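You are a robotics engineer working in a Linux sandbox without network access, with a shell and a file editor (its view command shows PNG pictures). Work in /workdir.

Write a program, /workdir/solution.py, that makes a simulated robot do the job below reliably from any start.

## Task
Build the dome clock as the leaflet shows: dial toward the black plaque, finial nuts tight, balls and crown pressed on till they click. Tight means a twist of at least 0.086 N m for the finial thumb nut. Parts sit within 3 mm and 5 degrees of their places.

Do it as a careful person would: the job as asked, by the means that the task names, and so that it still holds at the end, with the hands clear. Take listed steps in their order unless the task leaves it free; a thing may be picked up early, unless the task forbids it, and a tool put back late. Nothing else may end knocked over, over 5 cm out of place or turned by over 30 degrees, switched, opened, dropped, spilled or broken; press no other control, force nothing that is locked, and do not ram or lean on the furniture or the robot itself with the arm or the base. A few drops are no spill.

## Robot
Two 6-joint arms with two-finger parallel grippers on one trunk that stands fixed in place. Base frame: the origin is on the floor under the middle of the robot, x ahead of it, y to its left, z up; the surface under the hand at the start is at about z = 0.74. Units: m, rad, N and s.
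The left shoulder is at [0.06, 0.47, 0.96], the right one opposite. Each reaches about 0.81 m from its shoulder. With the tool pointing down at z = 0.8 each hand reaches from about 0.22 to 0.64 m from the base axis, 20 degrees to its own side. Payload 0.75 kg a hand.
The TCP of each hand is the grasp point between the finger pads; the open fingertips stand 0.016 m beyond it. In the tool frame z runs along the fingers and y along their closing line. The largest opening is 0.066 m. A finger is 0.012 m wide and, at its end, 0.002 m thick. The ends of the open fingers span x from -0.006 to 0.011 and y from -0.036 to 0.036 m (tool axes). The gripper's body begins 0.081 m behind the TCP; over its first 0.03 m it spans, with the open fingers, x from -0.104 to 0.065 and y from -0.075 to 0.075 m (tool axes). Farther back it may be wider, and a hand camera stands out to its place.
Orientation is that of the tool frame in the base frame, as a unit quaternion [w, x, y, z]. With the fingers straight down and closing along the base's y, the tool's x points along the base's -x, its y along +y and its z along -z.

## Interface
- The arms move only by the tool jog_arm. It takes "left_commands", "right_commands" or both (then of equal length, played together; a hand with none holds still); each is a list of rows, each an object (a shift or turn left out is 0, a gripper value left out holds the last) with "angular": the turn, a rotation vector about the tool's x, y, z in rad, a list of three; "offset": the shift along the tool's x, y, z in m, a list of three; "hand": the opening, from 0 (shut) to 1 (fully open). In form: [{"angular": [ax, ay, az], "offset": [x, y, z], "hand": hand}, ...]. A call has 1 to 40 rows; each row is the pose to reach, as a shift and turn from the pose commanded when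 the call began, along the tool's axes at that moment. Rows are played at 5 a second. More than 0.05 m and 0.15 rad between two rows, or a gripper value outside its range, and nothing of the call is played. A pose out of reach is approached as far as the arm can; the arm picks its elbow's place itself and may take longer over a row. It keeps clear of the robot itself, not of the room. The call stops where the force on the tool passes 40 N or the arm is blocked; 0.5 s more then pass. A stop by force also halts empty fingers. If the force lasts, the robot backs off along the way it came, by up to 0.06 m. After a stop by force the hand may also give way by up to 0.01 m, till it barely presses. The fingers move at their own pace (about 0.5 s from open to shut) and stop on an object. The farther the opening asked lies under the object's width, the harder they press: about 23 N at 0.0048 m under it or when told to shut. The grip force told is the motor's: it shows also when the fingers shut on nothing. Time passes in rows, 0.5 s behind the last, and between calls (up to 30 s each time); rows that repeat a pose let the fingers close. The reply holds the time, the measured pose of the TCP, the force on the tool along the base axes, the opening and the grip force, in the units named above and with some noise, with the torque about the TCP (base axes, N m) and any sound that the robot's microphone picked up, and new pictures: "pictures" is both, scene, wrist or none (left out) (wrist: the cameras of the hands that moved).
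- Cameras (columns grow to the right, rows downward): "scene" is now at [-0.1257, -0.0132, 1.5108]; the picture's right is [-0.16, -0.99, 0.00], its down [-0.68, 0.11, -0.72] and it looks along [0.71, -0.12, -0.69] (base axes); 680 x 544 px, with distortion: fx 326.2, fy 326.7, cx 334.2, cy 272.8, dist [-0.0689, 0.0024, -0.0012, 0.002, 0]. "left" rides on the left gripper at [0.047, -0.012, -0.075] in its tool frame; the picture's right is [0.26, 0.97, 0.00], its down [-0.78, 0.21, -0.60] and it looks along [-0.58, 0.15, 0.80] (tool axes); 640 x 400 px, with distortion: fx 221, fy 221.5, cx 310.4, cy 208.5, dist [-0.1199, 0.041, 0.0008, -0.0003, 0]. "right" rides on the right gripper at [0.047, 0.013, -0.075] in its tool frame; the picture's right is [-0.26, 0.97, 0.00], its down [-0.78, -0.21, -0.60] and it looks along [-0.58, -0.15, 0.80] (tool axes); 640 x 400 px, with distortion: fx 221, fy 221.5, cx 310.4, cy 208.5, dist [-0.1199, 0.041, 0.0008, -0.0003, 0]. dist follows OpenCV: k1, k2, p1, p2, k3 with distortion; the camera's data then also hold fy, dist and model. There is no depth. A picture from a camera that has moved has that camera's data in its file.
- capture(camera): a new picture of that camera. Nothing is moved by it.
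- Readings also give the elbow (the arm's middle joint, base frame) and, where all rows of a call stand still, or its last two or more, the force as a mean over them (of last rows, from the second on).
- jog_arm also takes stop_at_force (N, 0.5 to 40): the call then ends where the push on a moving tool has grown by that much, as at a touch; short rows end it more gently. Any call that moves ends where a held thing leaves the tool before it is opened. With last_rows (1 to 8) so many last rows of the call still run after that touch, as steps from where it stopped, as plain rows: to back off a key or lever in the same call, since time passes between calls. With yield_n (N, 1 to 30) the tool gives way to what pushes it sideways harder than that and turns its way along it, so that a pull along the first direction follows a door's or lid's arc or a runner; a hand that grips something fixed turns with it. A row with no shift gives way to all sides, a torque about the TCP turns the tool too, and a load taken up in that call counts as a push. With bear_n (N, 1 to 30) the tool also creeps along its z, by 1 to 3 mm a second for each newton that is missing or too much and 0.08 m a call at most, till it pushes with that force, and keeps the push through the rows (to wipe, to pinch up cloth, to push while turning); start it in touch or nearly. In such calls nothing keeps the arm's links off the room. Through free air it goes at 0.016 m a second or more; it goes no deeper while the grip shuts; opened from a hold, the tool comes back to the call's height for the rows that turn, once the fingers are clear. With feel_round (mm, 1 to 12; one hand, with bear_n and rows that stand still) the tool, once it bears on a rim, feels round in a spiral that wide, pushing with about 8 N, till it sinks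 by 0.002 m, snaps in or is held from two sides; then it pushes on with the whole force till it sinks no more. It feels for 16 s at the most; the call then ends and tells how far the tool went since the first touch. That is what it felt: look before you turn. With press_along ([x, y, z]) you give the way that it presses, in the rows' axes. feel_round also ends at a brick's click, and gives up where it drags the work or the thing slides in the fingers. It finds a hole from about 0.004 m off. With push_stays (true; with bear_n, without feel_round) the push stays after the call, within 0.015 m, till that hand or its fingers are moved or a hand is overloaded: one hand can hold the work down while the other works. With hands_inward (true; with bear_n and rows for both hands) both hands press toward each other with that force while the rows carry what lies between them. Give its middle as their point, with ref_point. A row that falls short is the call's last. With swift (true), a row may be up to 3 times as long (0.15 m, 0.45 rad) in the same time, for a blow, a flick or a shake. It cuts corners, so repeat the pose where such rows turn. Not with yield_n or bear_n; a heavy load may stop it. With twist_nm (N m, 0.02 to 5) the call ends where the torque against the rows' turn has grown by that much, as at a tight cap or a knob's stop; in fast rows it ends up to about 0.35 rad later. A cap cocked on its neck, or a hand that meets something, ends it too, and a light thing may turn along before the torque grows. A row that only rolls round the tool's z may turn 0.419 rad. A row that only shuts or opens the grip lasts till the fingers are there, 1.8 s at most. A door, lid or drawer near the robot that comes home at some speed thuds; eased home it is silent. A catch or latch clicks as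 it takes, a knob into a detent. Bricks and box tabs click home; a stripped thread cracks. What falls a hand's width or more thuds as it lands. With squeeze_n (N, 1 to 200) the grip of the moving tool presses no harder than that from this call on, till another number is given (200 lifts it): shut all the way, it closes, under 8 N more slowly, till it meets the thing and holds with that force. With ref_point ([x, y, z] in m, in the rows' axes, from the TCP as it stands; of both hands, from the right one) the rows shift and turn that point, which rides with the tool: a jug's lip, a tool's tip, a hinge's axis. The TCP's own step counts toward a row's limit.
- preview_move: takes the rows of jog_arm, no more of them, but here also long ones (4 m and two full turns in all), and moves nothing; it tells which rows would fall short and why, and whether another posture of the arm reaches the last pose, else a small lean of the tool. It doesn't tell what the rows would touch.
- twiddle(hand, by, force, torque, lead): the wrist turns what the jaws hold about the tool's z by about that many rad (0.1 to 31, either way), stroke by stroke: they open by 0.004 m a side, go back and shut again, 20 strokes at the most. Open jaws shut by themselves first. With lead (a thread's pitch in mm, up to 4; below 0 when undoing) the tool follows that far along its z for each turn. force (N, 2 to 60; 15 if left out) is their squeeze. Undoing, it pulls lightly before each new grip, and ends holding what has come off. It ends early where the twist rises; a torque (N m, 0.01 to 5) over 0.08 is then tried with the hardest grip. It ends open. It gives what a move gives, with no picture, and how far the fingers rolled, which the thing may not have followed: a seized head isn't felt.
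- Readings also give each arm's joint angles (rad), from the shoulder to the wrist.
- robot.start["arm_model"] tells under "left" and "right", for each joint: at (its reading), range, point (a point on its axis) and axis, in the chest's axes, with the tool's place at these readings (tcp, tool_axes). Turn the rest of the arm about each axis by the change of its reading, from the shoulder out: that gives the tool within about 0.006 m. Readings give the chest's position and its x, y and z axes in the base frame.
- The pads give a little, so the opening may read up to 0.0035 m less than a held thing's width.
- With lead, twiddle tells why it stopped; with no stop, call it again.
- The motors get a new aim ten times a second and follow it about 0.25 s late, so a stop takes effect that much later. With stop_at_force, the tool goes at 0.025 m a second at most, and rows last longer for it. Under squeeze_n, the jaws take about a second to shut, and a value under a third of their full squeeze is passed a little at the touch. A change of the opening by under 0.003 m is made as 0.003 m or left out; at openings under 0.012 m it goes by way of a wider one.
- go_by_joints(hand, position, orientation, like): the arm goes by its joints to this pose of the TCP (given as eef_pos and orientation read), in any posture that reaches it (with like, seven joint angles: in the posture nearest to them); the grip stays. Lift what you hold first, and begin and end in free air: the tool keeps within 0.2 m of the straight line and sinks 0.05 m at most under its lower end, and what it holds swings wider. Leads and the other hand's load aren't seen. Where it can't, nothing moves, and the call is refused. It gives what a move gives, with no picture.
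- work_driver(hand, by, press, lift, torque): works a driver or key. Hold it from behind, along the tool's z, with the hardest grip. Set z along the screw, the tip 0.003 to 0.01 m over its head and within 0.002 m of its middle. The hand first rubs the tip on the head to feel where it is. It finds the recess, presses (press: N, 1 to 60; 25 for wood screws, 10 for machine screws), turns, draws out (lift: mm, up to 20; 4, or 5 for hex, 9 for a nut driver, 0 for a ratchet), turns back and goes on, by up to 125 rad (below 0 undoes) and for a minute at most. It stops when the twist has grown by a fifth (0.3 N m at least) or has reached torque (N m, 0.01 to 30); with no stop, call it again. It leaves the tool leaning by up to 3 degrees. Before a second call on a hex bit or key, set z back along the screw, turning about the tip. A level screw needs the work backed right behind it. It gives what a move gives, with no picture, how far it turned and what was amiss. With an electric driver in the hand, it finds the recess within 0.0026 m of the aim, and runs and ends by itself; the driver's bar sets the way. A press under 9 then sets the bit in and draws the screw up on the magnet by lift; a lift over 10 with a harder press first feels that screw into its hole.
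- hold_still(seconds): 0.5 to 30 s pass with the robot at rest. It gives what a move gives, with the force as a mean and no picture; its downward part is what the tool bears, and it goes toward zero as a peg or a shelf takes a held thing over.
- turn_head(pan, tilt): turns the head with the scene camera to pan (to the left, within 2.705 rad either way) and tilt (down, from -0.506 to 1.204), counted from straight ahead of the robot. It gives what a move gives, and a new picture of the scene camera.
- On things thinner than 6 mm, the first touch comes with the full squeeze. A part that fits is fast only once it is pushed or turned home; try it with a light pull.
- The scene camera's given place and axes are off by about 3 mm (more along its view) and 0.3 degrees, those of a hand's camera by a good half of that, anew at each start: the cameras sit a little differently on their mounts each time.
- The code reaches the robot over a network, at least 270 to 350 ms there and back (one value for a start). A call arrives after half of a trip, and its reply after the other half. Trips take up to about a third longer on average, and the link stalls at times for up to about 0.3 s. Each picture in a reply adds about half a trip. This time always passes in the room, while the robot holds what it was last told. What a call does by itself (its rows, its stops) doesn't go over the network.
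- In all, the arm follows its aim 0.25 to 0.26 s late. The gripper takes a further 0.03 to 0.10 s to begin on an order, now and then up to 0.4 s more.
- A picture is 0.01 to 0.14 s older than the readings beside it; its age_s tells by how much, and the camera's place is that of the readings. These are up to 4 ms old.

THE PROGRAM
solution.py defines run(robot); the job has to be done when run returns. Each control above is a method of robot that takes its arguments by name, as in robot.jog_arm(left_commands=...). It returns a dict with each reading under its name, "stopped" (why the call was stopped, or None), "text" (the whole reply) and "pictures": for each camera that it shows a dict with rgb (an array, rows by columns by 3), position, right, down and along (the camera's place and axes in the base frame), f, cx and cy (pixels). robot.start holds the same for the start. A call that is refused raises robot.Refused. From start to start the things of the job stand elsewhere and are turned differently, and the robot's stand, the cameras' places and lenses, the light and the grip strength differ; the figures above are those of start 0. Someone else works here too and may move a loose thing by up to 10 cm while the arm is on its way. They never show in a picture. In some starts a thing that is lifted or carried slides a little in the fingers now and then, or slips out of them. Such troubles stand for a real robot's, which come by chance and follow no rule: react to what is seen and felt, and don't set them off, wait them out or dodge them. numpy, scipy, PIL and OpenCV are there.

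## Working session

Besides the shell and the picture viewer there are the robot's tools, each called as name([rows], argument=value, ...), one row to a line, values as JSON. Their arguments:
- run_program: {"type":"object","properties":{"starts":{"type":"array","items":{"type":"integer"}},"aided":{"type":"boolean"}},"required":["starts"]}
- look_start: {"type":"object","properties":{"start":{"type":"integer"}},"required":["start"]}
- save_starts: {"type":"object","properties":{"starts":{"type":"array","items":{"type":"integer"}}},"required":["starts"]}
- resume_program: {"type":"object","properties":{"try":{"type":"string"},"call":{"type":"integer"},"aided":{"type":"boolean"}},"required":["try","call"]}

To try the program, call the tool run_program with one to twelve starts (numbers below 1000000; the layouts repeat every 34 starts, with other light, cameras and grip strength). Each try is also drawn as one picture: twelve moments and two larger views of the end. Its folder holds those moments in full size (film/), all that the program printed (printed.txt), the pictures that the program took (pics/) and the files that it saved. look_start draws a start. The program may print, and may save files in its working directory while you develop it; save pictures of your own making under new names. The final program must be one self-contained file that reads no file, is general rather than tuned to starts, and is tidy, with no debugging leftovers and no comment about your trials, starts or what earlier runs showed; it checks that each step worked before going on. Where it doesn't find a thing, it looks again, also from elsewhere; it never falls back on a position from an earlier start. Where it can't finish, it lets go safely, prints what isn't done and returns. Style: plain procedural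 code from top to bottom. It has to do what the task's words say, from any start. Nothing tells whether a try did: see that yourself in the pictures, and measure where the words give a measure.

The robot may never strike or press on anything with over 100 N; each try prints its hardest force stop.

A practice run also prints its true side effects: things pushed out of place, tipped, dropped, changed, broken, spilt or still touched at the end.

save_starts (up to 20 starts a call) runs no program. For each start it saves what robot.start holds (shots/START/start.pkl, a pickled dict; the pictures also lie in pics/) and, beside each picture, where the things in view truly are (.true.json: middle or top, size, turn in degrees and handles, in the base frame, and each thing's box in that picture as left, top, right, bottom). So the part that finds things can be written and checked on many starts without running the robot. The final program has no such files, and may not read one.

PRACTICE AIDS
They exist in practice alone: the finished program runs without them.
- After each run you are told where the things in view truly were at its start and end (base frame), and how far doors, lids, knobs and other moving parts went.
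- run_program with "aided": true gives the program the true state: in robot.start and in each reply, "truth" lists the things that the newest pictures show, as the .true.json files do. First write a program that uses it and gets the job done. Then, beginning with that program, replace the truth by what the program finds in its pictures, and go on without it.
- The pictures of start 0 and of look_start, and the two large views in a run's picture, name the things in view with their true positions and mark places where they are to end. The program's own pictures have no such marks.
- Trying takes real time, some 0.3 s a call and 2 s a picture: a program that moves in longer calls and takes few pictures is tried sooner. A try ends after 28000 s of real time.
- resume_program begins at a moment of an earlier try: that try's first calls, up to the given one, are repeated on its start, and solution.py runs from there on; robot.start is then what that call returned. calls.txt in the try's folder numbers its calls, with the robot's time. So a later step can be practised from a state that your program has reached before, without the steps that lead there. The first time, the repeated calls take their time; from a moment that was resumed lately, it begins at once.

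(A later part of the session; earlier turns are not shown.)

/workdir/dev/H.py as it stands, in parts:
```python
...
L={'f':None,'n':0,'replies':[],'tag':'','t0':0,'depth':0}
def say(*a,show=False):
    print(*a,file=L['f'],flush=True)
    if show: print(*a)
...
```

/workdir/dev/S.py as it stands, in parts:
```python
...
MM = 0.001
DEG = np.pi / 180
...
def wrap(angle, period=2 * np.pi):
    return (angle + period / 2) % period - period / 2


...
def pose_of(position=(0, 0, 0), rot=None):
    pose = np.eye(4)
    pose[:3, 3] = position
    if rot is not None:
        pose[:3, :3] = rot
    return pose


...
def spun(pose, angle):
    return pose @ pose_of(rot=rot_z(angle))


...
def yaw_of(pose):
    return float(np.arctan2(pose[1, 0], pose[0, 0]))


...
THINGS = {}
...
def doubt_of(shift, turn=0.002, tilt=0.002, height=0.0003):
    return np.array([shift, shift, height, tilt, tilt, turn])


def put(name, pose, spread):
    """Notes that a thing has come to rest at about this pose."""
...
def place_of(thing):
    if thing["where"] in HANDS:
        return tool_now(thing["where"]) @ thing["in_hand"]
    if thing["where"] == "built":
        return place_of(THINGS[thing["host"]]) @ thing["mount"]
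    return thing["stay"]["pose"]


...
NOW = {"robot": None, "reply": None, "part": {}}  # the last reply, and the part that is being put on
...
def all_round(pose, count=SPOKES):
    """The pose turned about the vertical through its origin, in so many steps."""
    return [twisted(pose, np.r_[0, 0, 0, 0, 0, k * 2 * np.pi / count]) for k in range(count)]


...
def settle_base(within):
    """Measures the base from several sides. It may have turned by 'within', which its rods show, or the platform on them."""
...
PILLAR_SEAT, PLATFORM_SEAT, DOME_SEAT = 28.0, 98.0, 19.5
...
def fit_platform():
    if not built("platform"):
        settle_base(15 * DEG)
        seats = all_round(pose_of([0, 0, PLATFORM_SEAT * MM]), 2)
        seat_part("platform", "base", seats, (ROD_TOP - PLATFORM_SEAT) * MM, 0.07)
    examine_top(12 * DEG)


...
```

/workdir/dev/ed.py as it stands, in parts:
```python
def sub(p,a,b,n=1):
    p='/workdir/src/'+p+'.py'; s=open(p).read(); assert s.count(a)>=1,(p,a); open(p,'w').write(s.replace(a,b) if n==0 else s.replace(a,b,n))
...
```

```bash
cd /workdir; cat src/m_run.py; cat dev/H.py; cat dev/dry.py | head -120
```

```text
# ---------------------------------------------------------------- the whole job

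ATTEMPTS = 10


def stand_back():
    """After a mishap, a hand that is down among the things lets go of what isn't its load, and rises clear of them."""
    for hand in HANDS:
        if not parked(hand):
            ARMS[hand].update(aim=None, trim=np.zeros(6))
            rest(hand)
            if not held_by(hand) and width_now(hand) < 0.05:
                set_opening(hand, width_now(hand) + 0.009)
            for _ in range(6):
                room = clearance(hand, joints_now(hand), width_now(hand), obstacles(), load_of(hand), 0.03)
                low = room < 0.025 or tool_now(hand)[2, 3] < TABLE + 0.07
                if not low or not joints_along(hand, [shifted(tool_now(hand), 0.04 * UP)], joints_now(hand)):
                    break
                rise(hand, 0.04)


def give_up():
    """Sets down what a hand still holds, and takes the arms away."""
    for action in (stand_back, unload, park):
        try:
            action()
        except (RuntimeError, NOW["robot"].Refused) as trouble:
            print("While giving up:", trouble)


def unload():
    for thing in filter(None, map(held_by, HANDS)):
        shift_aside(thing["name"], lambda pose: {"cost": 0.0})


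def carry_out(title, step):
    """Does one step; after a mishap it looks the table over and goes on from where things then are."""
    for attempt in range(ATTEMPTS):
        try:
            if attempt:
                stand_back()
            if step is not survey and (attempt or missing()):
                if "dome" in THINGS and THINGS["dome"]["where"] in HANDS:
                    unload()
                take_stock()
            step()
            return True
        except (RuntimeError, NOW["robot"].Refused) as trouble:
            print("At %s: %s." % (title, trouble))
    return False


def run(robot):
    NOW.update(robot=robot, reply=robot.start)
    for hand in HANDS:
        ARMS[hand]["aim"] = read_pose(robot.start, hand)
    for number, (title, step) in enumerate(STEPS):
        if not carry_out(title, step):
            give_up()
            print("Not done:", ", ".join(title for title, _ in STEPS[number:]))
            return
    print("The clock is built.")
"""dev harness: logs every call, keeps replies (pictures included) for later."""
import sys, time, traceback, os
sys.path.insert(0,'/workdir/dev')
from du import *
import S
L={'f':None,'n':0,'replies':[],'tag':'','t0':0,'depth':0}
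def say(*a,show=False):
    print(*a,file=L['f'],flush=True)
    if show: print(*a)
def tag(t): L['tag']=t; say('##',t)
def brief(r,h):
    p=S.true_pose(h,read_joints(r,h),read_pose(r,h))
    return f"{h[0].upper()} {np.round(p[:3,3]*1000,1)} F{r[h+'_wrist_force']} T{r[h+'_wrist_torque']} w{r[h+'_gripper_width']*1000:.1f} g{r[h+'_gripper_force']}"
class Proxy:
    def __init__(s,robot): s.robot=robot; s.start=robot.start; s.Refused=robot.Refused
    def __getattr__(s,control):
        def call(**a):
            try: r=getattr(s.robot,control)(**a)
            except s.robot.Refused as e:
                say('REFUSED',control,str(e)[:150]); L['n']+=L.get('count_refused',0); raise
            L['n']+=1
            h=a.get('hand') or ('left' if 'left_commands' in a else 'right' if 'right_commands' in a else None)
            extra=[l for l in r['text'].split('\n') if l and not l.startswith(('left_','right_','chest','head','time')) and 'joints allow' not in l]
            opts={k:v for k,v in a.items() if not k.endswith('commands') and k not in('hand','position','orientation','like') and v!='none'}
            say(f"{L['n']:4d} {r.get('time',0):6.1f}/{time.time()-L['t0']:.0f} {control[:6]}{len(a.get(str(h)+'_commands',[]))}",brief(r,h) if h and h+'_eef_pos' in r else '',opts or '',r['stopped'] or '',extra or '')
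            k=dict(r,tag=L['tag'],n=L['n'],errors={c:e.copy() for c,e in S.ERRORS.items()},args=a); k.pop('text')
            if r.get('pictures'):
                k['things']={t['name']:(t['kind'],t['where'],S.place_of(t)) for t in S.THINGS.values()}
                k['pictures']={c:dict(p,rgb=cv2.imencode('.jpg',p['rgb'][...,::-1],[cv2.IMWRITE_JPEG_QUALITY,97,cv2.IMWRITE_JPEG_SAMPLING_FACTOR,cv2.IMWRITE_JPEG_SAMPLING_FACTOR_444])[1]) for c,p in r['pictures'].items()}
            L['replies'].append(k); L['time']=r.get('time',L.get('time',0))
            if r.get('truth'): L['truth']=r['truth']
            return r
        return call
def short(x):
    if isinstance(x,dict):
        if 'name' in x: return x['name']
        if 'cost' in x and 'hand' in x:
            t=x.get('take',{}).get('tool'); u=x.get('set',{}).get('tool')
            return f"<{x['hand'][0]} c{x['cost']:.1f}"+''.join(f" lean{tilt_of(p@FLIP)/DEG:.0f}" for p in (t,u) if p is not None)+'>'
        if 'camera' in x: return 'view'+str(x.get('seen',''))
        return 'dict'
    if isinstance(x,np.ndarray): return str(np.round(x[:3,3]*1000,1))+f'y{yaw_of(x)/DEG:.1f}t{tilt_of(x)/DEG:.1f}' if x.shape==(4,4) else str(np.round(x,4)) if x.size<7 else 'arr'
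    if isinstance(x,(list,tuple)): return str(list(x)) if all(isinstance(y,str) for y in x) else f'[{len(x)}]'
    if isinstance(x,float): return f'{x:.4f}'
    return '' if callable(x) else str(x)
def trace(name,after=None,before=True):
    f=getattr(S,name)
    def g(*a,**k):
        if before: say('>',name,*[short(x) for x in a])
        out=f(*a,**k)
        if after: say('<',name,after(out,*a))
        return out
    setattr(S,name,g)
def state(names=None): return '; '.join(f"{t['name']}:{t['where'][0]} {short(place_of(t))}" for t in S.THINGS.values() if names is None or t['name'] in names)
def begin(robot,n=0):
    robot=Proxy(robot)
    L.update(f=open('log.txt','w'),n=n,replies=[],t0=time.time())
    S.NOW.update(robot=robot,reply=robot.start)
    for h in HANDS: S.ARMS[h]['aim']=read_pose(robot.start,h)
    L['replies'].append(dict(robot.start,tag='start',n=n))
    S.print=lambda *a: say('!!',L['n'],*a,show=True)
    for n in ('take','set_down','seat_part','leave','drag','settle_base','tighten','take_stock','stand_back','search','preview','bring'): trace(n)
    trace('sits',lambda o,*a:o,False); trace('dome_is_home',lambda o:f"{o} {short(S.THINGS['dome']['mount'])}",False)
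    trace('press_on',lambda o,t,*a:t['clicked']); trace('examine_ball',lambda o,n:state([n])); trace('ball_pose',lambda o,*a:f'{short(o[0])} {o[1]:.2f}',False); trace('examine',lambda o,*a:short(place_of(o)))
    trace('check_front',lambda o,n:state([n])); trace('front_evidence',lambda o,*a:'%.2f'%o,False)
    trace('notice',lambda o,*a:' '.join(x.replace(' ','') for x in o),False)
    trace('measure_held',lambda o,t,*a:f"{o} {short(t['in_hand'])}",False)
    trace('find',lambda o,n,v:state(n),False); trace('find_turn',lambda o,t,*a:f"{o} {short(place_of(t))}",False)
    trace('refit',lambda o,t,*a:f"{o} {short(place_of(t))}",False); trace('find_rods',lambda o,*a:state(['base']),False)
    trace('let_down',lambda o,h,g,e,s:f"{o} miss {np.round(miss(h,g)*1e3,1)} short {s*1e3:.1f} q3 {joints_now(h)[2]:.2f}"); trace('lower',lambda o,h,g,*a:f"{o} miss {np.round(miss(h,g)*1e3,1)}",False)
    return robot
def end():
    pickle.dump(L['replies'],open('log.pkl','wb')); say('calls %d sim %.0f real %.0f'%(L['n'],L.get('time',0),time.time()-L['t0']),show=True)
STATE=('LOST','THINGS','STAYS','DOUBT','ERRORS','ARMS','ROOM','COLOUR_GAIN')
def checkpoint(name):
    pickle.dump((L['n'],{k:getattr(S,k) for k in STATE}),open(f'ck_{name}.pkl','wb')); say('CHECKPOINT',name,L['n'],'|',state())
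def restore(path):
    n,d=pickle.load(open(path,'rb')); L['n']=n
    for k,v in d.items():
        o=getattr(S,k)
        if isinstance(o,list): o[:]=v
        else: o.clear(); o.update(v)
def guarded(f):
    def run(robot):
        robot=begin(robot)
        try: f(robot)
        except Exception: say(traceback.format_exc()[-700:],show=True)
        finally: end()
    return run
def job(first=0,last=99,attempts=None):
    if attempts: S.ATTEMPTS=attempts
    for k,(title,step) in enumerate(S.STEPS):
        if first<=k<=last:
            tag(title)
            if not S.carry_out(title,step):
                say('FAILED at',title,show=True); checkpoint('fail'); return
            checkpoint(str(k))
def replies(run):
    R=pickle.load(open(glob.glob(f'/workdir/runs/{run}*/log.pkl')[0],'rb'))
    return {r['n']:r for r in R}
def view_at(R,n,cam=None,errors=True):
    r=R[n]; cam=cam or list(r['pictures'])[0]; p=r['pictures'][cam]
    if p['rgb'].ndim<3: p['rgb']=cv2.imdecode(p['rgb'],1)[...,::-1]
    if errors and 'errors' in r:
        for c,e in r['errors'].items(): S.ERRORS[c]=e.copy()
    v=view_of(r,cam); v['n']=n; v['tag']=r['tag']; v['things']=r.get('things'); return v
def ori(az,lean=0): return rot_z(az*DEG)@rot_y(-lean*DEG)@FLIP[:3,:3]
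def true(*names):
    for t in L.get('truth',[]):
        if NAMES.get(t['name']) in names: say('   TRUE',t['name'],t['centre'],'yaw',t['yaw'],'tilt',t['tilt'],t['foot_top_z'])
"""kinematic dry run: dry.py layouts... (no vision, no physics)"""
import sys,time,traceback; sys.path.insert(0,'/workdir/dev'); sys.path.insert(0,'/workdir/tmp')
from du import *
import S
V='-v' in sys.argv
Q={}; W={}; C={'t':0,'want':None}; EV=[]
class Robot:
    class Refused(Exception): pass
S.NOW['robot']=Robot
def reply():
    r={'stopped':None,'text':''}
    for h in HANDS:
        p=tool_at(h,Q[h]); x,y,z,w=Rotation.from_matrix(p[:3,:3]).as_quat()
        r.update({h+'_eef_pos':p[:3,3],h+'_orientation':[w,x,y,z],h+'_joint angles':np.insert(Q[h],2,0),h+'_gripper_width':W[h],h+'_wrist_force':[0,0,0],h+'_wrist_torque':[0,0,0]})
    S.NOW['reply']=r; return r
def check(h):
    th=held_by(h)
def slide(h,goal,**k):
    st=tool_now(h)
    for s in np.linspace(0,1,6)[1:]:
        q=true_joints(h,between(st,goal,s),Q[h])
        if q is None: raise RuntimeError('slide out of reach')
        if (q<JOINT_LOW).any() or (q>JOINT_HIGH).any(): raise RuntimeError('slide joint limit')
        Q[h]=q
    reply(); C['t']+=1.8; return True
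def swing(h,q,splits=2): C['t']+=3; Q[h]=np.array(q); reply(); return True
def set_opening(h,o,**k):
    W[h]=o if o>0 or C['want'] is None else C['want']; C['want']=None if o==0 else C['want']; reply(); C['t']+=1.5
def picture(h):
    C['t']+=1.3; return {'pose':tool_now(h)@MOUNT[h],'seen':list(THINGS),'camera':h}
reach0=S.reach_for
def reach_for(t,plan):
    reach0(t,plan); C['want']=plan['width']
    EV.append(f"take {t['name']} {plan['hand'][0]} lean{tilt_of(plan['take']['tool']@FLIP)/DEG:.0f} c{plan['cost']:.1f}")
sd0=S.set_down
def set_down(t,plan): EV.append(f"  down {np.round(plan['goal'][:2,3],2)} tilt{tilt_of(plan['goal'])/DEG:.0f}"); sd0(t,plan)
drag0=S.drag
def drag(plan):
    a=place_of(THINGS['base']); drag0(plan); b=place_of(THINGS['base']); EV.append(f"  drag {np.round(a[:2,3],2)} {yaw_of(a)/DEG:.0f} -> {np.round(b[:2,3],2)} {yaw_of(b)/DEG:.0f}")
def press(h,g,f,**k): S.NOW['part']['clicked']=True; return True
def screw(h,f,free): C['t']+=70; set_opening(h,.026)
def ft(thing,first,views,within): return 2
def eb(name):
    V=[]; c=middle_of(THINGS[name]); o=[]
    for k in range(4):
        pl=viewpoint(c,.045,V,low=True)
        if not pl: o.append('none'); break
        V.append(look_from(*pl)); d=V[-1]['pose'][:3,3]-c; o.append(f"{pl[0][0]}{np.arctan2(d[1],d[0])/DEG:.0f}/{np.arcsin(d[2]/norm(d))/DEG:.0f}/{norm(d)*1e3:.0f}")
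    EV.append(f"EXAM {np.round(c[:2],2)} "+' '.join(o))
def sink(h,g): return slide(h,g)
for k,f in dict(slide=slide,swing=swing,set_opening=set_opening,picture=picture,look=picture,look_for=lambda t,h:True,take_in=lambda v:v,notice=lambda v,n=None:list(THINGS),measure_held=lambda *a:True,
  sink=sink,let_down=lambda h,g,e,s:slide(h,shifted(g,s*UP)),nudge=lambda *a:None,rest=lambda *a,**k:True,press=press,screw_down=screw,find_turn=ft,find_rods=lambda v,w:put('base',place_of(THINGS['base']),doubt_of(.001)),
  front_evidence=lambda *a:1.,reach_for=reach_for,set_down=set_down,drag=drag,take_stock=lambda:None,sits=lambda *a:True,examine_ball=eb,dome_is_home=lambda:True).items(): setattr(S,k,f)
def layout(i):
    st=pickle.load(open(f'/workdir/shots/{i}/start.pkl','rb'))
    map_room(view_of(st,'scene')); ROOM['reserved']=np.zeros((0,3)); LOST.clear()
    seed(truth(i))
    for h in HANDS: Q[h]=PARKED.copy(); W[h]=WIDEST
    reply()
if __name__=='__main__':
  for i in [int(a) for a in sys.argv[1:] if a[0]!='-']:
    layout(i); C['t']=0; EV.clear(); t0=time.time(); times=[]; res='ok'
    for title,step in S.STEPS[1:]:
        t1=time.time()
        try: step()
        except RuntimeError as e: res=f'FAIL {title}: {e}'; break
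        except Exception: res=traceback.format_exc(); break
        times.append(round(time.time()-t1))
    b=place_of(THINGS['base'])
    print(i,res,'sim %.0f'%C['t'],'cpu',times,'downs',sum('down' in e for e in EV),'drags',sum('drag' in e for e in EV),'maxc',max([float(e.split(' c')[-1]) for e in EV if e.startswith('take')]+[0]),np.round(b[:2,3],2),round(yaw_of(b)/DEG),flush=True)
    if V: print('   '+'; '.join(EV))
```

```bash
cd /workdir; cat dev/ed.py; cat > tmp/e13.py <<'EOF'
import sys; sys.path.insert(0,'/workdir/dev')
from ed import *
sub('l_steps','''        settle_base(15 * DEG)
        seats = all_round(pose_of([0, 0, PLATFORM_SEAT * MM]), 2)
''','''        before = yaw_of(place_of(THINGS["base"]))
        settle_base(15 * DEG)
        change = wrap(yaw_of(place_of(THINGS["base"])) - before)
        if abs(change) < 3 * DEG:  # the rods showed better without the pillars
            put("base", spun(place_of(THINGS["base"]), -change / 2), doubt_of(0.001, 0.01))
        seats = all_round(pose_of([0, 0, PLATFORM_SEAT * MM]), 2)
''')
sub('m_run','''        except (RuntimeError, NOW["robot"].Refused) as trouble:
            print("While''','''        except (*TROUBLES, NOW["robot"].Refused) as trouble:
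            print("While''')
sub('m_run','''        except (RuntimeError, NOW["robot"].Refused) as trouble:
            print("At %s''','''        except (*TROUBLES, NOW["robot"].Refused) as trouble:
            print("At %s''')
sub('m_run','''ATTEMPTS = 10
''','''ATTEMPTS = 10
TROUBLES = (RuntimeError, LookupError, ValueError)  # a check failed, a thing has gone missing, a fit has no solution
''')
EOF
python tmp/e13.py; cd dev; python - <<'EOF'
import re
s=open('H.py').read()
s=s.replace("""S.print=lambda *a: say('!!',L['n'],*a,show=True)""","""S.print=lambda *a: (say('!!',L['n'],*a,show=True), sys.exc_info()[0] not in (None,RuntimeError) and say(traceback.format_exc()[-600:],show=True))""")
open('H.py','w').write(s)
EOF
python -c "import du,H"; (timeout 500 python dry.py 8 22 26 29 > ../tmp/d1.txt 2>&1 &) ; timeout 500 python dry.py 33 0 1 2 2>&1 | tail -20; sleep 5; cat ../tmp/d1.txt
```

```text
def sub(p,a,b,n=1):
    p='/workdir/src/'+p+'.py'; s=open(p).read(); assert s.count(a)>=1,(p,a); open(p,'w').write(s.replace(a,b) if n==0 else s.replace(a,b,n))
def redef(p,name,text):
    """replaces a top-level function by the text ('' removes it)"""
    import re
    p='/workdir/src/'+p+'.py'; s=open(p).read(); a=s.index('def '+name+'(')
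    m=re.search(r'\n\n\n(?=\S)|\Z',s[a:]); b=a+m.start()
    text=text.strip('\n')
    s=s[:a]+text+s[b:]+('\n' if b==len(s) else '') if text else s[:a]+s[b+3:]
    open(p,'w').write(s)
33 ok sim 1655 cpu [4, 0, 6, 0, 1, 0, 5, 0, 1, 0, 0] downs 5 drags 1 maxc 3.3 [0.32 0.01] 65
0 ok sim 1758 cpu [9, 0, 5, 0, 1, 0, 2, 0, 0, 0, 0] downs 6 drags 2 maxc 5.7 [0.38 0.  ] -88
1 ok sim 1605 cpu [6, 0, 6, 0, 0, 0, 3, 0, 0, 0, 0] downs 4 drags 1 maxc 3.1 [0.32 0.01] -108
2 ok sim 1681 cpu [5, 0, 5, 0, 1, 0, 6, 0, 0, 0, 0] downs 5 drags 1 maxc 4.5 [0.39 0.  ] 86
8 ok sim 1657 cpu [4, 0, 6, 0, 1, 0, 5, 0, 2, 0, 0] downs 5 drags 1 maxc 3.1 [ 0.31 -0.01] -56
22 ok sim 1650 cpu [4, 0, 6, 0, 1, 0, 5, 0, 1, 0, 0] downs 4 drags 1 maxc 4.5 [0.38 0.  ] 91
26 ok sim 1463 cpu [3, 0, 5, 0, 1, 0, 2, 0, 0, 0, 0] downs 1 drags 1 maxc 2.6 [ 0.33 -0.01] -76
29 ok sim 1453 cpu [1, 0, 5, 0, 1, 0, 2, 0, 1, 0, 0] downs 2 drags 0 maxc 3.5 [0.32 0.02] -80
```

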